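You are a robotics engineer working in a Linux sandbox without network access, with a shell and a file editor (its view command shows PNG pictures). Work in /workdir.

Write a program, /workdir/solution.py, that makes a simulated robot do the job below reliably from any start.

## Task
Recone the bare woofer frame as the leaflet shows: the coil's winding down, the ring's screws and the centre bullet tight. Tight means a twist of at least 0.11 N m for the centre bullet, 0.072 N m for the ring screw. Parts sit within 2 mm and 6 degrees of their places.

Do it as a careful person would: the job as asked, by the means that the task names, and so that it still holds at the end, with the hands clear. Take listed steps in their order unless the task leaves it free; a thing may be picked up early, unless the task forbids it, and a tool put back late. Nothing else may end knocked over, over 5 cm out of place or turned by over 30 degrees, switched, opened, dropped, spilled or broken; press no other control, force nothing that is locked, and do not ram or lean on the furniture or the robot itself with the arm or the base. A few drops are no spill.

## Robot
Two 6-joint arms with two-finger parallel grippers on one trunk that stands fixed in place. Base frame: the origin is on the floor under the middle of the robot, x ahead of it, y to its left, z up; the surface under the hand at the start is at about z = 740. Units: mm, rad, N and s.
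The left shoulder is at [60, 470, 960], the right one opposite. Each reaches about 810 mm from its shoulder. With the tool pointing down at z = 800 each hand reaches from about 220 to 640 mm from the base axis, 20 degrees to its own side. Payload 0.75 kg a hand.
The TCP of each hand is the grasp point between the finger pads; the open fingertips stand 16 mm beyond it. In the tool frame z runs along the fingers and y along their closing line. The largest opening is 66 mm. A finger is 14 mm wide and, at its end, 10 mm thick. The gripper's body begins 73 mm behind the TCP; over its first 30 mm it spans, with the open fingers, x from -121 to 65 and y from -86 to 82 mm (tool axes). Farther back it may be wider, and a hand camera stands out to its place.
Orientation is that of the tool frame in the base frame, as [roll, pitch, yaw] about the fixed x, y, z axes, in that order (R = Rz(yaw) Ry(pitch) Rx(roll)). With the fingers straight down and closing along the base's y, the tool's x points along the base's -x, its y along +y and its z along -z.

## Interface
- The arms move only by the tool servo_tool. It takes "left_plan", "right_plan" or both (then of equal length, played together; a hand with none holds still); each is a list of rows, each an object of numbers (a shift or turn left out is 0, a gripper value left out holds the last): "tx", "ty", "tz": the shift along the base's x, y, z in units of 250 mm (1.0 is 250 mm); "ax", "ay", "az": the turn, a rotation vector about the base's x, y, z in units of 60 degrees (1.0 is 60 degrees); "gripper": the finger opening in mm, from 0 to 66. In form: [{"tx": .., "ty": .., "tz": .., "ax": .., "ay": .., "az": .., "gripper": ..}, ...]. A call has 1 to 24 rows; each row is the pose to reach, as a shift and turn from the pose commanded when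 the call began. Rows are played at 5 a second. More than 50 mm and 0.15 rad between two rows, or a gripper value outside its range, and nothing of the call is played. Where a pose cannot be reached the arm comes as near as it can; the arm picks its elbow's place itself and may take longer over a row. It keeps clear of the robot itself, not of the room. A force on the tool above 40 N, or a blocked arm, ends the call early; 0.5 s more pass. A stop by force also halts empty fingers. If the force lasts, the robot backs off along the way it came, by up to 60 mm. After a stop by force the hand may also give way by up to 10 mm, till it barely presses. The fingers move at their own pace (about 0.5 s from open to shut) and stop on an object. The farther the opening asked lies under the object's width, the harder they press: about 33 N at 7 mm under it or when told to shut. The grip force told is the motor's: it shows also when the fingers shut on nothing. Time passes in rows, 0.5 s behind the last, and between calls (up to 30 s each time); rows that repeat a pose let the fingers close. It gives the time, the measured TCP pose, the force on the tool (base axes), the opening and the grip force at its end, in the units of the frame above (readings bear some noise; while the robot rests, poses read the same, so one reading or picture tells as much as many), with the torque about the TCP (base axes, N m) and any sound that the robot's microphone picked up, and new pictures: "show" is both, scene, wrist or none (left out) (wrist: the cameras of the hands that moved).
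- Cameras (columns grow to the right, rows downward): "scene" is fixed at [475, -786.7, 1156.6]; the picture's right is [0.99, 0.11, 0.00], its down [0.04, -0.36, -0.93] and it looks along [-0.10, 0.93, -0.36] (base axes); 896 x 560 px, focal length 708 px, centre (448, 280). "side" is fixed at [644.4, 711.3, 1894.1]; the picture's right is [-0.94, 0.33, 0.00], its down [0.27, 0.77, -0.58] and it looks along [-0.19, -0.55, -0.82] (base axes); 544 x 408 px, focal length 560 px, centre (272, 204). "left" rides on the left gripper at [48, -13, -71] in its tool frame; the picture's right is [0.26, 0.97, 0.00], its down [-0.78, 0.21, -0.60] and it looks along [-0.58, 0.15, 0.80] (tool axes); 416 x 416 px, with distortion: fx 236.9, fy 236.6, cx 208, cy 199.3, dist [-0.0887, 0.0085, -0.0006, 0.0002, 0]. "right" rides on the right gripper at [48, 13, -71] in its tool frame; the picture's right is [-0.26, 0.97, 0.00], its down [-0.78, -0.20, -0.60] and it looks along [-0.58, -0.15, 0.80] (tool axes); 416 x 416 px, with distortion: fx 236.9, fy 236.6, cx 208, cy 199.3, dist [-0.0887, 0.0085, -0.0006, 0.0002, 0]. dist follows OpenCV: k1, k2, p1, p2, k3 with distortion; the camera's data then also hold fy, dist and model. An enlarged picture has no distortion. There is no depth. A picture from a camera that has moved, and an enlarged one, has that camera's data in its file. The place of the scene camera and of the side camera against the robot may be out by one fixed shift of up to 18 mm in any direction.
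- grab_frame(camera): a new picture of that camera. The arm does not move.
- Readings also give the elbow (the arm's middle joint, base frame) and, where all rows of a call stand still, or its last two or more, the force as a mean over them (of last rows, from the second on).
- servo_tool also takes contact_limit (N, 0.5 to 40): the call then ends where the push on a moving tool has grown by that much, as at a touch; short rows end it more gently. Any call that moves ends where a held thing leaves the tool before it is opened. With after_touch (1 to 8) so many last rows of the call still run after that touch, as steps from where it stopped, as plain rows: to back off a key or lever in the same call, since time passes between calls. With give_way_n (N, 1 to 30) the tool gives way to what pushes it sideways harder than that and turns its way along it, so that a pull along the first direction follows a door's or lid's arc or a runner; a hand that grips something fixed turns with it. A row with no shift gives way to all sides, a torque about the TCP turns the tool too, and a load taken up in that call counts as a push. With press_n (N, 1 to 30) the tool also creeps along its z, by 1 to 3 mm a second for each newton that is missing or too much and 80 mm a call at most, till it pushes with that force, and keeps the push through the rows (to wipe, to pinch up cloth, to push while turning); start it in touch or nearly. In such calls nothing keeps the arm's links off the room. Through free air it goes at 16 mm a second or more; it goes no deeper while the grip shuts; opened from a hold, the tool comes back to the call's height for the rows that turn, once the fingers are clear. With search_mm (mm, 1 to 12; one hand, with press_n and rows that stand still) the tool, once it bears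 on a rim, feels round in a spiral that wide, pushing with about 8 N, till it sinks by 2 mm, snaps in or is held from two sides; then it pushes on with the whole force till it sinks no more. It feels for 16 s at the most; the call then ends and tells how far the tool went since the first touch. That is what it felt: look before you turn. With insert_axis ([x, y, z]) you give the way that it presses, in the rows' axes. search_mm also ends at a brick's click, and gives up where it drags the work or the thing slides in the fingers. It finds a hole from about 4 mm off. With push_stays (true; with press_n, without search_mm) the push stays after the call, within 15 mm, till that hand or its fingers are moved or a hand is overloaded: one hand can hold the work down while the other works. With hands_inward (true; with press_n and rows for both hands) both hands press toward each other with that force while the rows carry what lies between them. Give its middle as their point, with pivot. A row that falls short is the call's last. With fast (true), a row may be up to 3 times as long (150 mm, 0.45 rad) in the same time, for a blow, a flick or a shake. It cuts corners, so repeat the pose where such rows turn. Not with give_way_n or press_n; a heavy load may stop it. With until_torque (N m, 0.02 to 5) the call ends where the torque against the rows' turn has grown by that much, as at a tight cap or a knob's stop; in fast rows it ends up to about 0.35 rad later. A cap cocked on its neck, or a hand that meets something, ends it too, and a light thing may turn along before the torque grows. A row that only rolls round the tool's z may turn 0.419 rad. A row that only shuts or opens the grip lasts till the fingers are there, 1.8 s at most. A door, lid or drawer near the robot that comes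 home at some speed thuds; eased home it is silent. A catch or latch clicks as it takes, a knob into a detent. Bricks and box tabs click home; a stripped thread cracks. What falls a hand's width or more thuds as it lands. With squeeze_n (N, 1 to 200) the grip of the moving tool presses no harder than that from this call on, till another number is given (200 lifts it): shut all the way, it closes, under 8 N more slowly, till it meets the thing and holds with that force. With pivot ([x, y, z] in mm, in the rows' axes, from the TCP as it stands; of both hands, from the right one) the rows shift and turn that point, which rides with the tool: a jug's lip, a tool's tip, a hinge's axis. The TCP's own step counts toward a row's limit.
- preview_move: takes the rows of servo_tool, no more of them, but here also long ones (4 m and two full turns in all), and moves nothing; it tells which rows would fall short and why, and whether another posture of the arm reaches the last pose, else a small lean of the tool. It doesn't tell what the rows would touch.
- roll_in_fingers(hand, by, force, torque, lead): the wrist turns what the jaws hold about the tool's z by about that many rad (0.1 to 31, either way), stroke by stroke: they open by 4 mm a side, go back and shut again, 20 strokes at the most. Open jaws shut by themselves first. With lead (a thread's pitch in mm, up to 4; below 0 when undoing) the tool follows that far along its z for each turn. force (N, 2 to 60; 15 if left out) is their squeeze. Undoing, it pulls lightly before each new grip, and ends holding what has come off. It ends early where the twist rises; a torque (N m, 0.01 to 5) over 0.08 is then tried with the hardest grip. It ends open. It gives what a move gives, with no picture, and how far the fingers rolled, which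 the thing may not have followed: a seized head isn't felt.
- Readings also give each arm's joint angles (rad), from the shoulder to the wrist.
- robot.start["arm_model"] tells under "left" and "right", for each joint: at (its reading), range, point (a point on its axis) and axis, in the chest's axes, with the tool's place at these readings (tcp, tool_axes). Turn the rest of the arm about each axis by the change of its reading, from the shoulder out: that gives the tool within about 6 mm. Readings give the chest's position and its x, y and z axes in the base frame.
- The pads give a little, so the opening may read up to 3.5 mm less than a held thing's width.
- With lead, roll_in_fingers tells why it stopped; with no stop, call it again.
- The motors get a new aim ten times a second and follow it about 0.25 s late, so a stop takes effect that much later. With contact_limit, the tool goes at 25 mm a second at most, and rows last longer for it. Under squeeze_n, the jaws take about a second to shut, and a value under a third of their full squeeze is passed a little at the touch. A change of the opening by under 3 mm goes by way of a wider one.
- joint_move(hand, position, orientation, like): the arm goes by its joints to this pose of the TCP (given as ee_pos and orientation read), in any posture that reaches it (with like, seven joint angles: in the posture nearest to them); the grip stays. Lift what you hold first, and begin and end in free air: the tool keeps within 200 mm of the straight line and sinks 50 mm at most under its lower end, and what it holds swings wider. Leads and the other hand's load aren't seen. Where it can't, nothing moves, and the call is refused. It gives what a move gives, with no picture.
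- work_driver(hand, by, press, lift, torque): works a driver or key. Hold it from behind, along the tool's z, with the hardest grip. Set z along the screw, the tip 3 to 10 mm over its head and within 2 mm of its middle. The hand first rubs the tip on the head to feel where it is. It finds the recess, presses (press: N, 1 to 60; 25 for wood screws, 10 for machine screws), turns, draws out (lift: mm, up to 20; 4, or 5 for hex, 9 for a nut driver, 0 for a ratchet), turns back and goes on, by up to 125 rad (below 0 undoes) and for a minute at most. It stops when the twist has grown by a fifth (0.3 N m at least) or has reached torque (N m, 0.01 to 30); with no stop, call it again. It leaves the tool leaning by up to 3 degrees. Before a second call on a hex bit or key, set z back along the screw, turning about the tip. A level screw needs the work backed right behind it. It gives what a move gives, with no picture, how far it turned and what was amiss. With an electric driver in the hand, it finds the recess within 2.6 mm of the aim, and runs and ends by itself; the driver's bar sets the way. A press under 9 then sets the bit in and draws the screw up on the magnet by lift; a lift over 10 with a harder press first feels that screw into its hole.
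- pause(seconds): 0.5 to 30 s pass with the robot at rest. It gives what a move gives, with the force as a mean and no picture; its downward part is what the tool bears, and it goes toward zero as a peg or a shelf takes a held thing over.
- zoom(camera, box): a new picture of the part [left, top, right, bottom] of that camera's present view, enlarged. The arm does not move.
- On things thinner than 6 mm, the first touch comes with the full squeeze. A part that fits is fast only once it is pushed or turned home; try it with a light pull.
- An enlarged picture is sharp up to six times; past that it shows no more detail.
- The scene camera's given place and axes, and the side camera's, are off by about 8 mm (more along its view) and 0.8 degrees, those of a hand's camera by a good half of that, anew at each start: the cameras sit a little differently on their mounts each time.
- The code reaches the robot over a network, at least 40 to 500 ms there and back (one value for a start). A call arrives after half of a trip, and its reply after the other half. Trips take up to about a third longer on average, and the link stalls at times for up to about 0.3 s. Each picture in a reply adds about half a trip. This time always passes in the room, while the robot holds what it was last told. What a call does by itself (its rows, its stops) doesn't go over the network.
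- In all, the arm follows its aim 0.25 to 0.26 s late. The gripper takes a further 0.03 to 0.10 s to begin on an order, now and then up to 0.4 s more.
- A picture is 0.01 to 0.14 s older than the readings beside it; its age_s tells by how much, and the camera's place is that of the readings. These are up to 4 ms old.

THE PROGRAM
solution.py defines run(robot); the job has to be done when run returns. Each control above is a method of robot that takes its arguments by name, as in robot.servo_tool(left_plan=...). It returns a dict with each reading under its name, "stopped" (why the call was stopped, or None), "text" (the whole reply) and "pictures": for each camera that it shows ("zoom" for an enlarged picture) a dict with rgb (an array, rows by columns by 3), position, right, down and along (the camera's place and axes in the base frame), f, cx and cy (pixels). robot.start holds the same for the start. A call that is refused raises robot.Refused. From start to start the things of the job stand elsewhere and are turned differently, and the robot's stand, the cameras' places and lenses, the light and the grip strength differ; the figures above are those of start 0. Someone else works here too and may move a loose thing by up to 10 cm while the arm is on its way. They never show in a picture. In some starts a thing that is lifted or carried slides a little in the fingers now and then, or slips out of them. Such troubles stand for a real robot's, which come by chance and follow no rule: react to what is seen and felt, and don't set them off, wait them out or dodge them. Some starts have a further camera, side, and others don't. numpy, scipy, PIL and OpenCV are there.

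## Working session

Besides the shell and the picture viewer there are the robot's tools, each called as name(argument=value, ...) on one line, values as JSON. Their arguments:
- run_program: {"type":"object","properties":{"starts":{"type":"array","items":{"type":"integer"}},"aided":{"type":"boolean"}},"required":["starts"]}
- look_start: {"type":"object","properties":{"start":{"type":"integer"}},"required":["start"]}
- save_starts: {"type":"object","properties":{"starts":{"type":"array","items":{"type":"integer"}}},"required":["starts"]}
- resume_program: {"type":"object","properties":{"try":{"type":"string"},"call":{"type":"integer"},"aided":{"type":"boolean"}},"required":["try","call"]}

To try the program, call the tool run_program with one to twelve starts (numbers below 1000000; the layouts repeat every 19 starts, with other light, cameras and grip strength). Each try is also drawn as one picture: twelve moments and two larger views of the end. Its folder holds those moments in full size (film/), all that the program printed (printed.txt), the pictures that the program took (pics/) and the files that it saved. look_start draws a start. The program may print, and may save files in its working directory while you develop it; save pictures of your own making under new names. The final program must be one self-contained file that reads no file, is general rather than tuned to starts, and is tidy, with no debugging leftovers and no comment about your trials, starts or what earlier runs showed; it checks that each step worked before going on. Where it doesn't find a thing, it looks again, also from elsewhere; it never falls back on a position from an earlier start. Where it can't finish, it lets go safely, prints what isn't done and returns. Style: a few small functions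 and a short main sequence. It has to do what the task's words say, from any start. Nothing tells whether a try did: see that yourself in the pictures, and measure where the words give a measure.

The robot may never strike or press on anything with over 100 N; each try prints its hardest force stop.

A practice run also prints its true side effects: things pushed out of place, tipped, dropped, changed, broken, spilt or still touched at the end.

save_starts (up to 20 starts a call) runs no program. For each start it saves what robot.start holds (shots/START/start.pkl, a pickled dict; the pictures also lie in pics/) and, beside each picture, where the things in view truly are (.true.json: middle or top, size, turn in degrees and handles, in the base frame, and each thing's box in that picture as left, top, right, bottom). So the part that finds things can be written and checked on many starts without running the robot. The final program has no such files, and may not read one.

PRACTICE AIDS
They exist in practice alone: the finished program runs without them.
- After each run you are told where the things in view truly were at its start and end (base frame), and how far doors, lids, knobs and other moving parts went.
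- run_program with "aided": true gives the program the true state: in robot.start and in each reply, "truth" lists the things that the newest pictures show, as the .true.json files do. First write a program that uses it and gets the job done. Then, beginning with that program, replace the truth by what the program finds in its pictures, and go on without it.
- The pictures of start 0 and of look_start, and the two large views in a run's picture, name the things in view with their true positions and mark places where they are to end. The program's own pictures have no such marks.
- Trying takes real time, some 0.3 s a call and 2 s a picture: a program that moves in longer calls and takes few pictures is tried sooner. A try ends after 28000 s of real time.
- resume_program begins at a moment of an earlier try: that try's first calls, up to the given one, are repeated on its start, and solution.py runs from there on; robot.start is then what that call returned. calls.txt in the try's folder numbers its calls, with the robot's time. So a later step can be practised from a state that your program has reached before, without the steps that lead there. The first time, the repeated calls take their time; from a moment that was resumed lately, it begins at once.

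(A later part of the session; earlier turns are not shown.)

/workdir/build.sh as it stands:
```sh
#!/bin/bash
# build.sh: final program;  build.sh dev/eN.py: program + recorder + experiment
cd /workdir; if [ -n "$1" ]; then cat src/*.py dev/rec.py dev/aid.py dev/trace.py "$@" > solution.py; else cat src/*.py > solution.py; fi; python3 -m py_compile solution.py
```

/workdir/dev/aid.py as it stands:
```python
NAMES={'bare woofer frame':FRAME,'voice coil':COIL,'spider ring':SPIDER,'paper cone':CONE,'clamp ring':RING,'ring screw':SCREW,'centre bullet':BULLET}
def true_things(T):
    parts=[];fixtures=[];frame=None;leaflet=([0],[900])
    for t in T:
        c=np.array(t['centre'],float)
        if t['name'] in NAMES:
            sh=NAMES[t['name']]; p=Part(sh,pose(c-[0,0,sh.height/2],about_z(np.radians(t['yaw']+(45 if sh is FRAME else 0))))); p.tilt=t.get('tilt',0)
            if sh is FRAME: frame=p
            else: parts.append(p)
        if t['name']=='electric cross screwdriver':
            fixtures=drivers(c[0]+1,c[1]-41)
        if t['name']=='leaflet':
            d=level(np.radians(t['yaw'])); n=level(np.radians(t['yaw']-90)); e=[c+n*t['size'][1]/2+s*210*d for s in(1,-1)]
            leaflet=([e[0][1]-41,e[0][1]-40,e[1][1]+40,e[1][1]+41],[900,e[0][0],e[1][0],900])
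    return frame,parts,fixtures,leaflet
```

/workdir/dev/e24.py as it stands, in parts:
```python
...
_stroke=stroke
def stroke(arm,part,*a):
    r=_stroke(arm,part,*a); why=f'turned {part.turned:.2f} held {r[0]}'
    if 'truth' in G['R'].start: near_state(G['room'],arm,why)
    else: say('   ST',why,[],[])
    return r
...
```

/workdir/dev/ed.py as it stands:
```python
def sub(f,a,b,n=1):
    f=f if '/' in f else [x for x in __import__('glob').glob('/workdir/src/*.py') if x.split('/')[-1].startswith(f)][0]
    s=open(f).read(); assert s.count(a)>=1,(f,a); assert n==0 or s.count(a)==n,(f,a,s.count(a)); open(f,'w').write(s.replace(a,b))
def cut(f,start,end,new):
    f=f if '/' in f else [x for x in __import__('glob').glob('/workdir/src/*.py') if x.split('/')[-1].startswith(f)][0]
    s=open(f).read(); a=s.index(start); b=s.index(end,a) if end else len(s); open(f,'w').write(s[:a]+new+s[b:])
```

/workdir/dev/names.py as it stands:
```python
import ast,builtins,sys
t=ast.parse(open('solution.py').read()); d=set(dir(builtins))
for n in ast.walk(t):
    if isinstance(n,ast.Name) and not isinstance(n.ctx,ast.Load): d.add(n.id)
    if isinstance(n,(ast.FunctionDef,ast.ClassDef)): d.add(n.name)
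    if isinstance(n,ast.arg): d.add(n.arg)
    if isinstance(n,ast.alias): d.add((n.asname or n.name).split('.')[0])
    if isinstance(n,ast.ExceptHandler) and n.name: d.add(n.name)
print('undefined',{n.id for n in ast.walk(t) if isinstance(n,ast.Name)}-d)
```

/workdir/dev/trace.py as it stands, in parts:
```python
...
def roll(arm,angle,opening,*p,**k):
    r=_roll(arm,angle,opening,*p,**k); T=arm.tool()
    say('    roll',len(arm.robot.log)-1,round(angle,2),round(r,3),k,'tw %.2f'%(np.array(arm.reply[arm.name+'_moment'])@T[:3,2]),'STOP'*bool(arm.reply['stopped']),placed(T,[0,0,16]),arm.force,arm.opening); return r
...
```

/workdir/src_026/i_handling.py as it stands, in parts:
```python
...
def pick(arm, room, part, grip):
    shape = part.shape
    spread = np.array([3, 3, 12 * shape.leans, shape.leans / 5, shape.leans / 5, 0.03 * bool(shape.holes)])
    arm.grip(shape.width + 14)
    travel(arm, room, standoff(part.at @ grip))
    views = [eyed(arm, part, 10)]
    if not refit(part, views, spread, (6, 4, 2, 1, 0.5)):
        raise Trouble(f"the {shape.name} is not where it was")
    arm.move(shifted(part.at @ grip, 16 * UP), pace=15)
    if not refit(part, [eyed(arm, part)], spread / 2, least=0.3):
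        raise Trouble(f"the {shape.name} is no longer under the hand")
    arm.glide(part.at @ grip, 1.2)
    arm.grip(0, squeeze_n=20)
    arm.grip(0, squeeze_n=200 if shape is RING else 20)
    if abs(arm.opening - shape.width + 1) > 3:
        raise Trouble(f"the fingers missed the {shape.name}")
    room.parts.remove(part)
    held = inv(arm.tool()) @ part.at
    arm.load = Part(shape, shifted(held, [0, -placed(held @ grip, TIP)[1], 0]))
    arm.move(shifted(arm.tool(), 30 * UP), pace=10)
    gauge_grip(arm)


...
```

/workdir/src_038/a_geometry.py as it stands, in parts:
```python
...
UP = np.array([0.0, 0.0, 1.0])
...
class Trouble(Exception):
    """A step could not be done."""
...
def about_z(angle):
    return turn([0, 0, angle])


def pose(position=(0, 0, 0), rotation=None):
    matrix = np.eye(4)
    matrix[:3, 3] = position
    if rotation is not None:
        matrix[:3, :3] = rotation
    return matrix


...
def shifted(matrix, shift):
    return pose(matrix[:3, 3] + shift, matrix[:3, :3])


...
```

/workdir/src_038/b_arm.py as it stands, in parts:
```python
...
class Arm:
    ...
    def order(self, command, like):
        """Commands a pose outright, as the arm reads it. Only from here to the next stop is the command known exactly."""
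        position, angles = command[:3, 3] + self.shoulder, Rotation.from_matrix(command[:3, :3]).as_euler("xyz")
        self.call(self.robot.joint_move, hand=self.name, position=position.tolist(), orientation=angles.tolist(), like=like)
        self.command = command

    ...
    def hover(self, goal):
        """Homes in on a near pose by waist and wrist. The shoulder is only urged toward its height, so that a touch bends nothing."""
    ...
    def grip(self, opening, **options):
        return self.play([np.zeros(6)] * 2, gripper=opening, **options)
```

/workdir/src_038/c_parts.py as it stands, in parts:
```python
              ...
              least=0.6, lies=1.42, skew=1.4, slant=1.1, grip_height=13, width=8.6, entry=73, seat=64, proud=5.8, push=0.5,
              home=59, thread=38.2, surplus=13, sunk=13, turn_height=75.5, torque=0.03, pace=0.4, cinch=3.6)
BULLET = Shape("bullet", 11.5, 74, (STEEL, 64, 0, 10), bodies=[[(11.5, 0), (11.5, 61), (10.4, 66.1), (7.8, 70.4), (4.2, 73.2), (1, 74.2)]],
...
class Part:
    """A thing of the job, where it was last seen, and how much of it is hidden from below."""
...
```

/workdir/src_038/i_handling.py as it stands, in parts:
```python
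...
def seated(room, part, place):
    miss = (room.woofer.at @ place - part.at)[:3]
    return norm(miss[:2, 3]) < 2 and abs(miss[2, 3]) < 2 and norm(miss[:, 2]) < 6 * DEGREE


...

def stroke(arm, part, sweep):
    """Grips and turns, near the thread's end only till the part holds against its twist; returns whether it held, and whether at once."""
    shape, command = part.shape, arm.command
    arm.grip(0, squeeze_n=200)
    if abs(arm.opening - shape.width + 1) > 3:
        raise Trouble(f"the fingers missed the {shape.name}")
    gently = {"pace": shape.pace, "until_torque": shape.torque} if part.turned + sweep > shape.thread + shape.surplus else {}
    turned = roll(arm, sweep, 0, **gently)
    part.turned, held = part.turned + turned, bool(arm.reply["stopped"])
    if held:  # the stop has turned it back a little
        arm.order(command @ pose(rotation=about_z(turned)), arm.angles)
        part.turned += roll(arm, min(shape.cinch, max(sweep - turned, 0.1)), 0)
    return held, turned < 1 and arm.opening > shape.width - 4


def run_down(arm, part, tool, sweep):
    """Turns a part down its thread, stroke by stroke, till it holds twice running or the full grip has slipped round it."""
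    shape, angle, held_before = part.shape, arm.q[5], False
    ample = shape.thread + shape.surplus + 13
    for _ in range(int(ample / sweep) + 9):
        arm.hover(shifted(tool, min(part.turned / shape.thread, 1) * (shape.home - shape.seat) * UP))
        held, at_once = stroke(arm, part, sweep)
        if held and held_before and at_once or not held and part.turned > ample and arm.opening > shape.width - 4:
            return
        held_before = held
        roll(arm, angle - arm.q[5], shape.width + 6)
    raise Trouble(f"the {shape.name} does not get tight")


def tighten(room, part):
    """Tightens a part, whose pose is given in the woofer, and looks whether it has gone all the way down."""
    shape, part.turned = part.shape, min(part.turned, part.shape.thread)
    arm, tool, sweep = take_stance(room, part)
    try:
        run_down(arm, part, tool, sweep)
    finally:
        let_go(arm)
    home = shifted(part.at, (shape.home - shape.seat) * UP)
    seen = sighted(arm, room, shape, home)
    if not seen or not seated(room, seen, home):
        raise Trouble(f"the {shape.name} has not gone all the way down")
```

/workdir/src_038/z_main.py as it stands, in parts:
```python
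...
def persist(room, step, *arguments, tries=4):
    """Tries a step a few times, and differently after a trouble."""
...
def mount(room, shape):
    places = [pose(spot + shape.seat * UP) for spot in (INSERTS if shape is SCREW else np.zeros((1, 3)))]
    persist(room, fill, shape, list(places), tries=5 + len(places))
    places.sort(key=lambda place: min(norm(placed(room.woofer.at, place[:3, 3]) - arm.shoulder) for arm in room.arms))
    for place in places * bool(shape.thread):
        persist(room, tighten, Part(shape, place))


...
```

```bash
cd /workdir; python3 - <<'E'
exec(open('dev/ed.py').read())
cut('i','def stroke(arm','def tighten(room','''def stroke(arm, part, sweep):
    """Grips and turns, near the thread's end only till the part holds against its twist; returns whether it held, and whether at once."""
    shape, command = part.shape, arm.command
    arm.grip(0, squeeze_n=200)
    if abs(arm.opening - shape.width + 1) > 3:
        raise Trouble(f"the fingers missed the {shape.name}")
    gently = {"pace": shape.pace, "until_torque": shape.torque} if part.turned + sweep > shape.thread + shape.surplus else {}
    turned = roll(arm, sweep, 0, **gently)
    part.turned, held = part.turned + turned, "torque" in str(arm.reply["stopped"])
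    if held:  # the stop has turned it back a little
        arm.order(command @ pose(rotation=about_z(turned)), arm.angles)
        part.turned += roll(arm, min(shape.cinch, max(sweep - turned, 0.1)), 0)
    return held, turned < 1


def run_down(arm, part, tool, sweep):
    """Turns a part down its thread, stroke by stroke, till it holds against its twist or the full grip has long slipped round it.

    A head that turns no farther may also work its way out of the slipping fingers.
    """
    shape, angle, held_before = part.shape, arm.q[5], False
    for _ in range(int(shape.thread / sweep) + 14):
        arm.hover(shifted(tool, min(part.turned / shape.thread, 1) * (shape.home - shape.seat) * UP))
        held, at_once = stroke(arm, part, sweep)
        slipped, lost = part.turned - shape.thread, arm.reply["stopped"] or arm.opening < shape.width - 4
        if slipped > (8 if lost else 17) or held and at_once and not lost and (held_before or slipped > 8):
            return
        if lost:
            raise Trouble(f"the fingers lost the {shape.name}")
        held_before = held
        roll(arm, angle - arm.q[5], shape.width + 6)
    raise Trouble(f"the {shape.name} does not get tight")


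''')
sub('i','''    shape, part.turned = part.shape, min(part.turned, part.shape.thread)
    arm, tool, sweep''','''    shape = part.shape
    arm, tool, sweep''')
sub('i','''    if not seen or not seated(room, seen, home):
        raise''','''    if not seen or not seated(room, seen, home):
        part.turned = min(part.turned, shape.thread)
        raise''')
sub('c','surplus=13','surplus=9')
sub('z','persist(room, tighten, Part(shape, place))','persist(room, tighten, Part(shape, place), tries=6)')
E
cp -r src src_039; ./build.sh; python3 dev/names.py; export OMP_NUM_THREADS=1 OPENBLAS_NUM_THREADS=1; sed -n 1,60p dev/mock.py; (timeout 170 python3 dev/mock.py 1 > /tmp/m1.txt 2>&1 & timeout 170 python3 dev/mock.py 3 > /tmp/m3.txt 2>&1; wait); tail -5 /tmp/m1.txt /tmp/m3.txt
```

```text
undefined set()
# kinematic dry run of the whole program with vision replaced by the truth
import sys,pickle,glob,time
for f in sorted(glob.glob('/workdir/src/*.py'))+['/workdir/dev/aid.py']: exec(compile(open(f).read(),f,'exec'))
np.set_printoptions(precision=2,suppress=True,linewidth=200)
LAY=pickle.load(open('/workdir/dev/layouts.pkl','rb'))
class Mock:
    Refused=KeyError
    def __init__(s,k):
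        s.start=pickle.load(open(f'/workdir/shots/{k}/start.pkl','rb')); s.r=dict(s.start); s.clock=0; s.calls=0; s.worst=(0,''); s.span=0; s.turned=0; s.q={}
        s.T={n:pose(s.r[n+'_ee_pos'],Rotation.from_euler('xyz',s.r[n+'_orientation']).as_matrix()) for n in('left','right')}
        for n in s.T: s.r[n+'_wrist_force']=[0,0,0]; s.r[n+'_moment']=np.zeros(3)
        s.frame,s.parts,s.fix,s.leaf=true_things(LAY[k])
    def out(s,stopped=None):
        for a in ROOM.arms:
            n=a.name; qc=backward(shifted(s.T[n],-a.shoulder)); q=s.q[n]=np.clip(s.q.get(n,qc),qc-LEAD_UP,qc+LEAD_DOWN); T=shifted(forward(q),a.shoulder)
            w=np.linalg.solve(jacobian(q).T,np.r_[-(qc-q)[:5]/JOINT_GIVE[:5],0]); s.r[n+'_wrist_force']=w[:3]*1000; s.r[n+'_moment']=w[3:]+np.cross(HAND*T[:3,2],w[:3])
            s.r[n+'_ee_pos']=T[:3,3].copy(); s.r[n+'_orientation']=Rotation.from_matrix(T[:3,:3]).as_euler('xyz')
        s.calls+=1; return dict(s.r,stopped=stopped)
    def joint_move(s,**k): s.T[k['hand']]=pose(k['position'],Rotation.from_euler('xyz',k['orientation']).as_matrix()); return s.out()
    def servo_tool(s,**k):
        n='left' if 'left_plan' in k else 'right'; rows=k[n+'_plan']; assert 0<len(rows)<=24; T0=P=s.T[n]; s.clock+=.2*len(rows)+.8; a=[a for a in ROOM.arms if a.name==n][0]
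        if 'until_torque' in k and s.turned>3: return s.out('torque')
        for r in rows:
            T=nudged(T0,np.array([r[x] for x in('tx','ty','tz','ax','ay','az')])*ROW_UNITS); g=gap(P,T)
            pure=norm(np.cross(g[3:],P[:3,2]))<1e-3 and norm(g[:3])<1e-6
            assert norm(g[:3])<=50 and norm(g[3:])<=(.419 if pure else .15),(g,sys._getframe(2).f_code.co_name); P=T
            if 'until_torque' in k: s.turned+=norm(g[3:])
            if 'gripper' in r: s.r[n+'_gripper_width']=r['gripper'] or WIDTH[0]-.7
            s.span=max(s.span,a.span(T)); qc=backward(shifted(T,-a.shoulder)); s.q[n]=np.clip(s.q.get(n,qc),qc-LEAD_UP,qc+LEAD_DOWN)
            if r is rows[-1] or len(rows)>3:
                posts=np.array(s.fix+[p.post() for p in s.parts if p is not CUR[0] and p.at is not None]+([s.frame.post()] if norm(T[:2,3]-s.frame.at[:2,3])>110 or T[2,3]>880 else []))
                pts=hand_points(a,T,s.r[n+'_gripper_width']); keep=ROOM.leaflet; ROOM.leaflet=s.leaf
                c=ROOM.crowding(pts,posts,10); ROOM.leaflet=keep
                if c>s.worst[0]: s.worst=(float(round(c,2)),CUR[0] and CUR[0].shape.name,[f.f_code.co_name for f in(sys._getframe(3),sys._getframe(4))],T[:3,3].round())
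        s.T[n]=P; return s.out()
class View:
    def __init__(s,arm,box): s.arm=arm; arm.robot.clock+=.5
    def blank(s,p): pass
def refit(part,*a,**k): return 1.
settle=refit
def hole_angle(*a): return 0.
def upend(*a): return False
SIGHTS=[]
def sight(arm,room): SIGHTS.append(arm.name[0])
def adjust(*a): pass
_cal=calibrate
def calibrate(room,n,d):
    try: _cal(room,n,d)
    except Trouble as t: assert 'agree' in str(t),t
def find(shape,views,count=1,**k): return [Part(FRAME,R.frame.at)] if shape is FRAME else [p for p in R.parts if p.shape is shape and p.at[2,2]>.9][:count]
def spots(views,shape,fallen=False): return [np.r_[p.middle()[:2],BENCH] for p in R.parts if p.shape is shape and p not in ROOM.parts]
def recognise(shape,poses,views,sunk=0):
    P=[p for p in R.parts if p.shape is shape and norm((p.middle()-poses[0][:3,3])[:2])<10]; return P[0] if P else None
def find_drivers(v): return R.fix
def find_leaflet(v): return R.leaf
def find_free_spots(v):
    S=PLAN[60:190:25, 180:570:25].reshape(-1,3)+BENCH*UP; posts=np.array(R.fix+[p.post() for p in R.parts+[R.frame]])
    return [s for s in S if not ROOM.crowding(s[None],posts,40)]
WIDTH=[0];CUR=[None]
_room=Room.__init__
tail: option used in invalid context -- 5
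```

```bash
cd /workdir; tail -n 4 /tmp/m1.txt; tail -n 4 /tmp/m3.txt; cmp solution.py <(cat src/*.py) && echo plain; grep -n "open(\|pickle\|truth\|say(" solution.py; head -30 solution.py
```

```text
1 coi l t0 0.0+0.0 | spi l t0 0.0+0.0 | con l t0 0.0+0.0 | rin r t0 0.0+0.1 | scr l t0 0.0+0.0 | scr r t8 0.0+0.0 | scr l t8 0.0+0.0 | scr l t24 0.0+0.0 | [l 3.6 t0 s429] | [l 3.6 t0 s495] | [l 3.6 t0 s506] | [l 3.6 t0 s563] | bul r t30 0.2+0.0 | [l 3.6 t0 s497] 
    sim 1707 calls 868 sights 26 span 583 worst (1.41, 'bullet', ['follow', 'move'], array([496., -86., 809.])) cpu 40
3 coi l t16 0.0+0.0 | spi l t16 0.0+0.0 | con l t16 0.0+0.0 | rin r t0 0.0+0.0 | scr l t0 0.0+0.0 | scr r t0 0.0+0.0 | scr l t8 0.0+0.0 | scr l t24 0.0+0.0 | [r 3.6 t0 s488] | [l 3.6 t0 s545] | [r 3.6 t0 s559] | DRAW 23 | [l 3.6 t0 s568] | bul l t32 0.0+0.0 | [r 3.6 t0 s561] 
    sim 1771 calls 905 sights 26 span 585 worst (0.09, 'bullet', ['follow', 'insert'], array([377., -10., 880.])) cpu 38
plain
"""Recone the woofer: coil, spider, cone, clamp ring, four screws, centre bullet.

The arms' readings are off by millimetres and degrees, so each arm is first calibrated on the woofer
frame with its hand camera. Parts are located, on the bench and in the fingers, by fitting their outlines.
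Lengths are in mm; poses are 4 x 4 matrices in the base frame.
"""
from contextlib import suppress
from dataclasses import dataclass
from itertools import combinations, islice, product, zip_longest

import cv2
import numpy as np
from scipy.optimize import least_squares, linear_sum_assignment
from scipy.spatial.transform import Rotation

BENCH = 740.0
RIM = 805.0
UP = np.array([0.0, 0.0, 1.0])
CHANCE = np.random.default_rng(0)
inv, norm = np.linalg.inv, np.linalg.norm


class Trouble(Exception):
    """A step could not be done."""


# ---------------------------------------------------------------- geometry

def turn(vector):
    return cv2.Rodrigues(np.array(vector, float))[0]
```

run_program(starts=[228,229,231,232,233,234,239,241,242,245])

```text
start 228: the program ran to its end; ended at 1887 s after 1153 calls; force stops 0; side effects: none; picture: runs/039_start228/film.png
truly, at the start (base frame, mm): bare woofer frame middle [360.0, -36.0, 776.0], turned -84.0 degrees; voice coil middle [370.0, 334.0, 760.0], turned 162.0 degrees; spider ring middle [331.0, 232.0, 754.0], turned -90.0 degrees; paper cone middle [498.0, 288.0, 754.0], turned -97.0 degrees; clamp ring middle [356.0, -216.0, 744.0], turned -88.0 degrees; centre bullet middle [605.0, -185.0, 777.0], turned -32.0 degrees; ring screw middle [470.0, -179.0, 749.0], turned -28.0 degrees; ring screw middle [520.0, 70.0, 749.0], turned -96.0 degrees; ring screw middle [472.0, -54.0, 749.0], turned 24.0 degrees; ring screw middle [468.0, -250.0, 749.0], turned -104.0 degrees; electric cross screwdriver middle [549.0, -248.0, 899.0], turned -90.0 degrees; cross screwdriver middle [550.0, -334.0, 841.0], turned -90.0 degrees; way bar (green end pushed in: it drives in; red: o middle [544.0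, -248.0, 848.0], slid to 5.0 (shut -5.0, open 5.0); electric cross screwdriver shaft middle [550.0, -248.0, 795.0], turned to -0.0 degrees (shut 0.0, open 360.0); scrap tray middle [420.0, -590.0, 754.0], turned -90.0 degrees
truly, at the end (base frame, mm): bare woofer frame middle [362.0, -33.0, 776.0], turned -93.0 degrees; voice coil middle [362.0, -34.0, 772.0], turned 176.0 degrees; spider ring middle [362.0, -34.0, 778.0], turned -119.0 degrees; paper cone middle [362.0, -34.0, 796.0], turned -135.0 degrees; clamp ring middle [362.0, -33.0, 809.0], turned 132.0 degrees; centre bullet middle [362.0, -33.0, 803.0], turned 8.0 degrees; ring screw middle [311.0, -79.0, 808.0], turned -163.0 degrees; ring screw middle [413.0, 12.0, 808.0], turned -147.0 degrees; ring screw middle [407.0, -84.0, 808.0], turned -101.0 degrees; ring screw middle [317.0, 17.0, 808.0], turned -15.0 degrees; cross screwdriver middle [550.0, -334.0, 841.0], turned -90.0 degrees; electric cross screwdriver middle [549.0, -248.0, 899.0], turned -90.0 degrees; way bar (green end pushed in: it drives in; red: o middle [544.0, -248.0, 848.0], slid to 5.0 (shut -5.0, open 5.0); electric cross screwdriver shaft middle [550.0, -248.0, 795.0], turned to -0.0 degrees (shut 0.0, open 360.0)
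truly, parts that move: way bar (green end pushed in: it drives in; red: o slides from -5 (shut) to 5 (open) mm: 5 at the start, 5 to 5 on the way, 5 at the end; electric cross screwdriver shaft turns from 0 (shut) to 360 (open) degrees: -0 at the start, -0 to -0 on the way, -0 at the end
Trying again: the coil is no longer under the hand.
Trying again: the coil is not to be seen.
Trying again: the ring slipped out of the fingers.

start 229: the program ran to its end; ended at 1846 s after 1074 calls; force stops 0; side effects: none; picture: runs/039_start229/film.png
truly, at the start (base frame, mm): bare woofer frame middle [359.0, 82.0, 776.0], turned -102.0 degrees; voice coil middle [403.0, 203.0, 760.0], turned -100.0 degrees; spider ring middle [337.0, 324.0, 754.0], turned -87.0 degrees; paper cone middle [495.0, 355.0, 754.0], turned -139.0 degrees; clamp ring middle [392.0, -195.0, 744.0], turned 4.0 degrees; centre bullet middle [504.0, -91.0, 777.0], turned -97.0 degrees; ring screw middle [574.0, 85.0, 749.0], turned -17.0 degrees; ring screw middle [382.0, -83.0, 749.0], turned 5.0 degrees; ring screw middle [560.0, 216.0, 749.0], turned -150.0 degrees; ring screw middle [494.0, 101.0, 749.0], turned 118.0 degrees; electric cross screwdriver middle [549.0, -147.0, 899.0], turned -90.0 degrees; way bar (green end pushed in: it drives in; red: o middle [544.0, -147.0, 848.0], slid to 5.0 (shut -5.0, open 5.0); cross screwdriver middle [550.0, -234.0, 841.0], turned -90.0 degrees; electric cross screwdriver shaft middle [550.0, -147.0, 795.0], turned to -0.0 degrees (shut 0.0, open 360.0); leaflet middle [746.0, 226.0, 873.0], turned -84.0 degrees
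truly, at the end (base frame, mm): bare woofer frame middle [353.0, 83.0, 776.0], turned -105.0 degrees; voice coil middle [354.0, 83.0, 772.0], turned -74.0 degrees; spider ring middle [354.0, 82.0, 778.0], turned -119.0 degrees; paper cone middle [354.0, 83.0, 796.0], turned 179.0 degrees; clamp ring middle [353.0, 82.0, 809.0], turned 120.0 degrees; centre bullet middle [353.0, 83.0, 803.0], turned -3.0 degrees; ring screw middle [412.0, 117.0, 808.0], turned -58.0 degrees; ring screw middle [295.0, 48.0, 808.0], turned 135.0 degrees; ring screw middle [319.0, 141.0, 808.0], turned 76.0 degrees; ring screw middle [388.0, 24.0, 808.0], turned 98.0 degrees; scrap tray middle [420.0, -490.0, 754.0], turned -90.0 degrees; cross screwdriver middle [550.0, -234.0, 841.0], turned -90.0 degrees; electric cross screwdriver middle [549.0, -147.0, 899.0], turned -90.0 degrees
truly, parts that move: way bar (green end pushed in: it drives in; red: o slides from -5 (shut) to 5 (open) mm: 5 at the start, 5 to 5 on the way, 5 at the end; electric cross screwdriver shaft turns from 0 (shut) to 360 (open) degrees: -0 at the start, -0 to -0 on the way, -0 at the end

start 231: the program ran to its end; ended at 1990 s after 1080 calls; force stops 0; side effects: none; picture: runs/039_start231/film.png
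truly, at the start (base frame, mm): bare woofer frame middle [395.0, -33.0, 776.0], turned 97.0 degrees; voice coil middle [346.0, 326.0, 760.0], turned 85.0 degrees; spider ring middle [330.0, 224.0, 754.0], turned -93.0 degrees; paper cone middle [502.0, 287.0, 754.0], turned 58.0 degrees; clamp ring middle [405.0, -257.0, 744.0], turned -79.0 degrees; centre bullet middle [555.0, 13.0, 777.0], turned -114.0 degrees; ring screw middle [563.0, 138.0, 749.0], turned 44.0 degrees; ring screw middle [329.0, 124.0, 749.0], turned -111.0 degrees; ring screw middle [434.0, -302.0, 748.0], turned 99.0 degrees; ring screw middle [502.0, 87.0, 749.0], turned 119.0 degrees; electric cross screwdriver middle [549.0, -248.0, 899.0], turned -90.0 degrees; way bar (green end pushed in: it drives in; red: o middle [544.0, -248.0, 848.0], slid to 5.0 (shut -5.0, open 5.0); cross screwdriver middle [550.0, -334.0, 841.0], turned -90.0 degrees; electric cross screwdriver shaft middle [550.0, -248.0, 795.0], turned to -0.0 degrees (shut 0.0, open 360.0); leaflet middle [746.0, -56.0, 873.0], turned -86.0 degrees
truly, at the end (base frame, mm): bare woofer frame middle [378.0, -12.0, 776.0], turned 93.0 degrees; voice coil middle [378.0, -12.0, 772.0], turned 39.0 degrees; spider ring middle [379.0, -12.0, 778.0], turned -118.0 degrees; paper cone middle [378.0, -12.0, 796.0], turned 16.0 degrees; clamp ring middle [378.0, -12.0, 809.0], turned -42.0 degrees; centre bullet middle [378.0, -12.0, 803.0], turned -144.0 degrees; ring screw middle [424.0, 39.0, 808.0], turned -152.0 degrees; ring screw middle [328.0, 34.0, 808.0], turned -161.0 degrees; ring screw middle [429.0, -57.0, 808.0], turned 169.0 degrees; ring screw middle [333.0, -62.0, 808.0], turned -7.0 degrees; cross screwdriver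 middle [550.0, -334.0, 841.0], turned -90.0 degrees; electric cross screwdriver middle [549.0, -248.0, 899.0], turned -90.0 degrees; way bar (green end pushed in: it drives in; red: o middle [544.0, -248.0, 848.0], slid to 5.0 (shut -5.0, open 5.0); scrap tray middle [420.0, -590.0, 754.0], turned -90.0 degrees; electric cross screwdriver shaft middle [550.0, -248.0, 795.0], turned to -0.0 degrees (shut 0.0, open 360.0)
truly, parts that move: way bar (green end pushed in: it drives in; red: o slides from -5 (shut) to 5 (open) mm: 5 at the start, 5 to 5 on the way, 5 at the end; electric cross screwdriver shaft turns from 0 (shut) to 360 (open) degrees: -0 at the start, -0 to -0 on the way, -0 at the end
Trying again: the screw is not as it was.

start 232: the program ran to its end; ended at 1769 s after 1100 calls; force stops 0; side effects: none; picture: runs/039_start232/film.png
truly, at the start (base frame, mm): bare woofer frame middle [412.0, 29.0, 776.0], turned -86.0 degrees; voice coil middle [373.0, 170.0, 760.0], turned -99.0 degrees; spider ring middle [388.0, 285.0, 754.0], turned -99.0 degrees; paper cone middle [569.0, 222.0, 759.0], turned -20.0 degrees; clamp ring middle [446.0, -176.0, 744.0], turned -85.0 degrees; centre bullet middle [591.0, 89.0, 777.0], turned 45.0 degrees; ring screw middle [424.0, 189.0, 749.0], turned -112.0 degrees; ring screw middle [518.0, 8.0, 749.0], turned 101.0 degrees; ring screw middle [475.0, -79.0, 749.0], turned 157.0 degrees; ring screw middle [362.0, -79.0, 749.0], turned 10.0 degrees; electric cross screwdriver middle [599.0, -197.0, 899.0], turned -90.0 degrees; way bar (green end pushed in: it drives in; red: o middle [594.0, -197.0, 848.0], slid to 5.0 (shut -5.0, open 5.0); cross screwdriver middle [600.0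, -284.0, 841.0], turned -90.0 degrees; electric cross screwdriver shaft middle [600.0, -197.0, 795.0], turned to -0.0 degrees (shut 0.0, open 360.0)
truly, at the end (base frame, mm): bare woofer frame middle [389.0, 9.0, 776.0], turned -99.0 degrees; voice coil middle [389.0, 9.0, 772.0], turned -117.0 degrees; spider ring middle [389.0, 9.0, 778.0], turned -133.0 degrees; paper cone middle [390.0, 9.0, 796.0], turned -53.0 degrees; clamp ring middle [389.0, 10.0, 809.0], turned -9.0 degrees; centre bullet middle [389.0, 9.0, 803.0], turned 0.0 degrees; ring screw middle [444.0, 49.0, 808.0], turned 102.0 degrees; ring screw middle [349.0, 64.0, 808.0], turned -37.0 degrees; ring screw middle [429.0, -46.0, 808.0], turned 6.0 degrees; ring screw middle [334.0, -31.0, 808.0], turned -32.0 degrees; scrap tray middle [470.0, -540.0, 754.0], turned -90.0 degrees; cross screwdriver middle [600.0, -284.0, 841.0], turned -90.0 degrees
truly, parts that move: way bar (green end pushed in: it drives in; red: o slides from -5 (shut) to 5 (open) mm: 5 at the start, 5 to 5 on the way, 5 at the end; electric cross screwdriver shaft turns from 0 (shut) to 360 (open) degrees: -0 at the start, -0 to -0 on the way, -0 at the end

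start 233: the program ran to its end; ended at 1501 s after 966 calls; force stops 0; side effects: none; picture: runs/039_start233/film.png
truly, at the start (base frame, mm): bare woofer frame middle [373.0, 53.0, 776.0], turned -94.0 degrees; voice coil middle [492.0, 117.0, 760.0], turned 159.0 degrees; spider ring middle [333.0, 283.0, 754.0], turned -95.0 degrees; paper cone middle [475.0, 230.0, 762.0], turned -90.0 degrees; clamp ring middle [377.0, -219.0, 744.0], turned -133.0 degrees; centre bullet middle [570.0, 113.0, 777.0], turned -121.0 degrees; ring screw middle [314.0, -57.0, 749.0], turned -1.0 degrees; ring screw middle [558.0, 57.0, 749.0], turned 14.0 degrees; ring screw middle [483.0, -17.0, 749.0], turned 89.0 degrees; ring screw middle [462.0, -52.0, 749.0], turned 172.0 degrees; electric cross screwdriver middle [549.0, -198.0, 899.0], turned -90.0 degrees; way bar (green end pushed in: it drives in; red: o middle [544.0, -198.0, 848.0], slid to 5.0 (shut -5.0, open 5.0); cross screwdriver middle [550.0, -284.0, 841.0], turned -90.0 degrees; electric cross screwdriver shaft middle [550.0, -198.0, 795.0], turned to -0.0 degrees (shut 0.0, open 360.0)
truly, at the end (base frame, mm): bare woofer frame middle [359.0, 70.0, 776.0], turned -99.0 degrees; voice coil middle [360.0, 70.0, 772.0], turned 96.0 degrees; spider ring middle [360.0, 70.0, 778.0], turned -110.0 degrees; paper cone middle [359.0, 70.0, 796.0], turned -114.0 degrees; clamp ring middle [359.0, 70.0, 809.0], turned -9.0 degrees; centre bullet middle [359.0, 70.0, 803.0], turned -154.0 degrees; ring screw middle [305.0, 30.0, 808.0], turned -90.0 degrees; ring screw middle [414.0, 111.0, 808.0], turned -117.0 degrees; ring screw middle [319.0, 125.0, 808.0], turned -7.0 degrees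; ring screw middle [400.0, 16.0, 808.0], turned 85.0 degrees; scrap tray middle [420.0, -540.0, 754.0], turned -90.0 degrees; cross screwdriver middle [550.0, -284.0, 841.0], turned -90.0 degrees; electric cross screwdriver middle [549.0, -198.0, 899.0], turned -90.0 degrees; way bar (green end pushed in: it drives in; red: o middle [544.0, -198.0, 848.0], slid to 5.0 (shut -5.0, open 5.0)
truly, parts that move: way bar (green end pushed in: it drives in; red: o slides from -5 (shut) to 5 (open) mm: 5 at the start, 5 to 5 on the way, 5 at the end; electric cross screwdriver shaft turns from 0 (shut) to 360 (open) degrees: -0 at the start, -0 to -0 on the way, -0 at the end

start 234: the program ran to its end; ended at 2089 s after 1103 calls; force stops 0; side effects: none; picture: runs/039_start234/film.png
truly, at the start (base frame, mm): bare woofer frame middle [415.0, -112.0, 776.0], turned -92.0 degrees; voice coil middle [342.0, 29.0, 760.0], turned -29.0 degrees; spider ring middle [335.0, 130.0, 754.0], turned -90.0 degrees; paper cone middle [520.0, 119.0, 755.0], turned 146.0 degrees; clamp ring middle [371.0, -304.0, 744.0], turned -77.0 degrees; centre bullet middle [550.0, -53.0, 777.0], turned 63.0 degrees; ring screw middle [579.0, -105.0, 749.0], turned 92.0 degrees; ring screw middle [547.0, -91.0, 749.0], turned 139.0 degrees; ring screw middle [282.0, -98.0, 749.0], turned -39.0 degrees; ring screw middle [609.0, -137.0, 749.0], turned -2.0 degrees; electric cross screwdriver middle [549.0, -347.0, 899.0], turned -90.0 degrees; way bar (green end pushed in: it drives in; red: o middle [544.0, -347.0, 848.0], slid to 5.0 (shut -5.0, open 5.0); cross screwdriver middle [550.0, -434.0, 841.0], turned -90.0 degrees; electric cross screwdriver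 shaft middle [550.0, -347.0, 795.0], turned to -0.0 degrees (shut 0.0, open 360.0)
truly, at the end (base frame, mm): bare woofer frame middle [415.0, -110.0, 776.0], turned -164.0 degrees; voice coil middle [415.0, -110.0, 772.0], turned -122.0 degrees; spider ring middle [415.0, -111.0, 778.0], turned 171.0 degrees; paper cone middle [416.0, -110.0, 796.0], turned 27.0 degrees; clamp ring middle [415.0, -111.0, 809.0], turned -119.0 degrees; centre bullet middle [415.0, -110.0, 803.0], turned -18.0 degrees; ring screw middle [474.0, -143.0, 808.0], turned -42.0 degrees; ring screw middle [355.0, -77.0, 808.0], turned -51.0 degrees; ring screw middle [382.0, -170.0, 808.0], turned -161.0 degrees; ring screw middle [448.0, -51.0, 808.0], turned -136.0 degrees; electric cross screwdriver middle [549.0, -347.0, 899.0], turned -90.0 degrees; cross screwdriver middle [550.0, -434.0, 841.0], turned -90.0 degrees; way bar (green end pushed in: it drives in; red: o middle [544.0, -347.0, 848.0], slid to 5.0 (shut -5.0, open 5.0); electric cross screwdriver shaft middle [550.0, -347.0, 795.0], turned to -0.0 degrees (shut 0.0, open 360.0)
truly, parts that move: way bar (green end pushed in: it drives in; red: o slides from -5 (shut) to 5 (open) mm: 5 at the start, 5 to 5 on the way, 5 at the end; electric cross screwdriver shaft turns from 0 (shut) to 360 (open) degrees: -0 at the start, -0 to -0 on the way, -0 at the end

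start 239: the program ran to its end; ended at 1876 s after 1068 calls; force stops 1, the hardest at 40 N; side effects: none; picture: runs/039_start239/film.png
truly, at the start (base frame, mm): bare woofer frame middle [343.0, 54.0, 776.0], turned 180.0 degrees; voice coil middle [418.0, 180.0, 760.0], turned 100.0 degrees; spider ring middle [281.0, 273.0, 754.0], turned -90.0 degrees; paper cone middle [432.0, 289.0, 755.0], turned -172.0 degrees; clamp ring middle [320.0, -139.0, 744.0], turned -78.0 degrees; centre bullet middle [490.0, 83.0, 777.0], turned -170.0 degrees; ring screw middle [300.0, -242.0, 749.0], turned -24.0 degrees; ring screw middle [446.0, 66.0, 749.0], turned 107.0 degrees; ring screw middle [487.0, 193.0, 749.0], turned 75.0 degrees; ring screw middle [538.0, -5.0, 749.0], turned -108.0 degrees; electric cross screwdriver middle [499.0, -198.0, 899.0], turned -90.0 degrees; way bar (green end pushed in: it drives in; red: o middle [494.0, -198.0, 848.0], slid to 5.0 (shut -5.0, open 5.0); cross screwdriver middle [500.0, -284.0, 841.0], turned -90.0 degrees; electric cross screwdriver shaft middle [500.0, -198.0, 795.0], turned to -0.0 degrees (shut 0.0, open 360.0); leaflet middle [692.0, 25.0, 873.0], turned -98.0 degrees
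truly, at the end (base frame, mm): bare woofer frame middle [344.0, 58.0, 776.0], turned 174.0 degrees; voice coil middle [344.0, 59.0, 772.0], turned 80.0 degrees; spider ring middle [344.0, 58.0, 778.0], turned -112.0 degrees; paper cone middle [344.0, 59.0, 796.0], turned 148.0 degrees; clamp ring middle [344.0, 58.0, 809.0], turned -6.0 degrees; centre bullet middle [344.0, 58.0, 803.0], turned 172.0 degrees; ring screw middle [291.0, 16.0, 808.0], turned -68.0 degrees; ring screw middle [302.0, 111.0, 808.0], turned -59.0 degrees; ring screw middle [397.0, 101.0, 808.0], turned -94.0 degrees; ring screw middle [387.0, 5.0, 808.0], turned 78.0 degrees; cross screwdriver middle [500.0, -284.0, 841.0], turned -90.0 degrees; scrap tray middle [370.0, -540.0, 754.0], turned -90.0 degrees; electric cross screwdriver middle [499.0, -198.0, 899.0], turned -90.0 degrees; way bar (green end pushed in: it drives in; red: o middle [494.0, -198.0, 848.0], slid to 5.0 (shut -5.0, open 5.0); electric cross screwdriver shaft middle [500.0, -198.0, 795.0], turned to -0.0 degrees (shut 0.0, open 360.0)
truly, parts that move: way bar (green end pushed in: it drives in; red: o slides from -5 (shut) to 5 (open) mm: 5 at the start, 5 to 5 on the way, 5 at the end; electric cross screwdriver shaft turns from 0 (shut) to 360 (open) degrees: -0 at the start, -0 to -0 on the way, -0 at the end
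Trying again: the screw is no longer under the hand.

start 241: the program ran to its end; ended at 2828 s after 1400 calls; force stops 0; side effects: none; picture: runs/039_start241/film.png
truly, at the start (base frame, mm): bare woofer frame middle [385.0, -21.0, 776.0], turned 176.0 degrees; voice coil middle [347.0, 102.0, 760.0], turned 55.0 degrees; spider ring middle [339.0, 224.0, 754.0], turned -90.0 degrees; paper cone middle [486.0, 230.0, 758.0], turned 47.0 degrees; clamp ring middle [347.0, -225.0, 744.0], turned -92.0 degrees; centre bullet middle [620.0, 26.0, 777.0], turned -109.0 degrees; ring screw middle [445.0, -221.0, 749.0], turned 169.0 degrees; ring screw middle [313.0, -125.0, 749.0], turned -25.0 degrees; ring screw middle [587.0, -164.0, 749.0], turned -161.0 degrees; ring screw middle [617.0, 97.0, 749.0], turned -43.0 degrees; electric cross screwdriver middle [549.0, -247.0, 899.0], turned -90.0 degrees; way bar (green end pushed in: it drives in; red: o middle [544.0, -247.0, 848.0], slid to 5.0 (shut -5.0, open 5.0); cross screwdriver middle [550.0, -334.0, 841.0], turned -90.0 degrees; electric cross screwdriver shaft middle [550.0, -247.0, 795.0], turned to -0.0 degrees (shut 0.0, open 360.0)
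truly, at the end (base frame, mm): bare woofer frame middle [388.0, -26.0, 776.0], turned 176.0 degrees; voice coil middle [388.0, -26.0, 772.0], turned 45.0 degrees; spider ring middle [388.0, -26.0, 778.0], turned -109.0 degrees; paper cone middle [388.0, -26.0, 796.0], turned -1.0 degrees; clamp ring middle [388.0, -25.0, 809.0], turned -94.0 degrees; centre bullet middle [620.0, 26.0, 777.0], turned -109.0 degrees; ring screw middle [433.0, -77.0, 813.0], turned 91.0 degrees; ring screw middle [337.0, -71.0, 813.0], turned -23.0 degrees; ring screw middle [433.0, 13.0, 815.0], turned -43.0 degrees; ring screw middle [344.0, 25.0, 813.0], turned -74.0 degrees; cross screwdriver middle [550.0, -334.0, 841.0], turned -90.0 degrees; electric cross screwdriver middle [549.0, -247.0, 899.0], turned -90.0 degrees; scrap tray middle [420.0, -590.0, 754.0], turned -90.0 degrees; way bar (green end pushed in: it drives in; red: o middle [544.0, -247.0, 848.0], slid to 5.0 (shut -5.0, open 5.0); electric cross screwdriver shaft middle [550.0, -247.0, 795.0], turned to -0.0 degrees (shut 0.0, open 360.0)
truly, parts that move: way bar (green end pushed in: it drives in; red: o slides from -5 (shut) to 5 (open) mm: 5 at the start, 5 to 5 on the way, 5 at the end; electric cross screwdriver shaft turns from 0 (shut) to 360 (open) degrees: -0 at the start, -0 to -0 on the way, -0 at the end
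Trying again: the screw is not to be seen.
Trying again: the screw is not to be seen.
Trying again: the screw is not to be seen.
Trying again: the screw is not to be seen.
Trying again: the screw is not to be seen.
Trying again: the screw is not to be seen.
Trying again: the screw is not to be seen.
Trying again: the screw is not to be seen.
Stopped: the screw is not to be seen. Not done: screw, bullet.

start 242: the program ran to its end; ended at 1753 s after 1090 calls; force stops 0; side effects: none; picture: runs/039_start242/film.png
truly, at the start (base frame, mm): bare woofer frame middle [366.0, -10.0, 776.0], turned -4.0 degrees; voice coil middle [325.0, 119.0, 760.0], turned -123.0 degrees; spider ring middle [327.0, 226.0, 754.0], turned -90.0 degrees; paper cone middle [498.0, 230.0, 758.0], turned -73.0 degrees; clamp ring middle [387.0, -211.0, 744.0], turned -76.0 degrees; centre bullet middle [520.0, 57.0, 777.0], turned -82.0 degrees; ring screw middle [349.0, -216.0, 749.0], turned 72.0 degrees; ring screw middle [470.0, 97.0, 749.0], turned -156.0 degrees; ring screw middle [407.0, 103.0, 749.0], turned 118.0 degrees; ring screw middle [312.0, -189.0, 748.0], turned -112.0 degrees; electric cross screwdriver middle [549.0, -248.0, 899.0], turned -90.0 degrees; way bar (green end pushed in: it drives in; red: o middle [544.0, -248.0, 848.0], slid to 5.0 (shut -5.0, open 5.0); cross screwdriver middle [550.0, -334.0, 841.0], turned -90.0 degrees; electric cross screwdriver shaft middle [550.0, -248.0, 795.0], turned to -0.0 degrees (shut 0.0, open 360.0); leaflet middle [722.0, 61.0, 873.0], turned -99.0 degrees
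truly, at the end (base frame, mm): bare woofer frame middle [369.0, -11.0, 776.0], turned -5.0 degrees; voice coil middle [368.0, -11.0, 772.0], turned -133.0 degrees; spider ring middle [369.0, -11.0, 778.0], turned -95.0 degrees; paper cone middle [369.0, -11.0, 796.0], turned -123.0 degrees; clamp ring middle [369.0, -11.0, 809.0], turned -50.0 degrees; centre bullet middle [369.0, -11.0, 803.0], turned -99.0 degrees; ring screw middle [421.0, 33.0, 808.0], turned 105.0 degrees; ring screw middle [325.0, 41.0, 808.0], turned -34.0 degrees; cross screwdriver middle [550.0, -334.0, 841.0], turned -90.0 degrees; electric cross screwdriver middle [549.0, -248.0, 899.0], turned -90.0 degrees; way bar (green end pushed in: it drives in; red: o middle [544.0, -248.0, 848.0], slid to 5.0 (shut -5.0, open 5.0); electric cross screwdriver shaft middle [550.0, -248.0, 795.0], turned to -0.0 degrees (shut 0.0, open 360.0)
truly, parts that move: way bar (green end pushed in: it drives in; red: o slides from -5 (shut) to 5 (open) mm: 5 at the start, 5 to 5 on the way, 5 at the end; electric cross screwdriver shaft turns from 0 (shut) to 360 (open) degrees: -0 at the start, -0 to -0 on the way, -0 at the end
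Trying again: the screw is not as it was.

start 245: the program ran to its end; ended at 1630 s after 1004 calls; force stops 0; side effects: none; picture: runs/039_start245/film.png
truly, at the start (base frame, mm): bare woofer frame middle [403.0, -22.0, 776.0], turned 4.0 degrees; voice coil middle [569.0, -33.0, 760.0], turned -89.0 degrees; spider ring middle [335.0, 180.0, 754.0], turned -90.0 degrees; paper cone middle [469.0, 179.0, 758.0], turned 119.0 degrees; clamp ring middle [412.0, -326.0, 744.0], turned 88.0 degrees; centre bullet middle [496.0, -188.0, 777.0], turned 47.0 degrees; ring screw middle [613.0, -105.0, 749.0], turned 89.0 degrees; ring screw middle [285.0, 26.0, 749.0], turned -18.0 degrees; ring screw middle [406.0, -171.0, 749.0], turned 11.0 degrees; ring screw middle [370.0, -184.0, 749.0], turned -111.0 degrees; electric cross screwdriver middle [549.0, -298.0, 899.0], turned -90.0 degrees; way bar (green end pushed in: it drives in; red: o middle [544.0, -298.0, 848.0], slid to 5.0 (shut -5.0, open 5.0); cross screwdriver middle [550.0, -384.0, 841.0], turned -90.0 degrees; electric cross screwdriver shaft middle [550.0, -298.0, 795.0], turned to -0.0 degrees (shut 0.0, open 360.0)
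truly, at the end (base frame, mm): bare woofer frame middle [391.0, 0.0, 776.0], turned -1.0 degrees; voice coil middle [392.0, 0.0, 772.0], turned -71.0 degrees; spider ring middle [391.0, 0.0, 778.0], turned -105.0 degrees; paper cone middle [392.0, 0.0, 796.0], turned 72.0 degrees; clamp ring middle [392.0, 0.0, 809.0], turned 134.0 degrees; centre bullet middle [391.0, 0.0, 803.0], turned 117.0 degrees; ring screw middle [440.0, 48.0, 808.0], turned 18.0 degrees; ring screw middle [344.0, 49.0, 808.0], turned -122.0 degrees; ring screw middle [343.0, -48.0, 808.0], turned -79.0 degrees; ring screw middle [439.0, -49.0, 808.0], turned 169.0 degrees; electric cross screwdriver middle [549.0, -298.0, 899.0], turned -90.0 degrees; cross screwdriver middle [550.0, -384.0, 841.0], turned -90.0 degrees; way bar (green end pushed in: it drives in; red: o middle [544.0, -298.0, 848.0], slid to 5.0 (shut -5.0, open 5.0); electric cross screwdriver shaft middle [550.0, -298.0, 795.0], turned to -0.0 degrees (shut 0.0, open 360.0); scrap tray middle [420.0, -640.0, 754.0], turned -90.0 degrees
truly, parts that move: way bar (green end pushed in: it drives in; red: o slides from -5 (shut) to 5 (open) mm: 5 at the start, 5 to 5 on the way, 5 at the end; electric cross screwdriver shaft turns from 0 (shut) to 360 (open) degrees: -0 at the start, -0 to -0 on the way, -0 at the end
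```

```bash
cd /workdir; ls runs/039_start241 runs/039_start241/pics | head -30; ls runs/039_start241/pics | wc -l; head -5 runs/039_start241/calls.txt | cut -c1-300
```

```text
runs/039_start241:
calls.txt
film
film.png
pics
printed.txt
solution.py

runs/039_start241/pics:
000_left.json
000_left.png
000_right.json
000_right.png
000_scene.json
000_scene.png
000_side.json
000_side.png
009_zoom.json
009_zoom.png
015_zoom.json
015_zoom.png
017_zoom.json
017_zoom.png
024_zoom.json
024_zoom.png
027_zoom.json
027_zoom.png
029_zoom.json
029_zoom.png
033_zoom.json
664
1 3.9 s servo_tool
2 5.2 s servo_tool
3 6.2 s servo_tool
4 11.7 s servo_tool
5 14.8 s servo_tool
```

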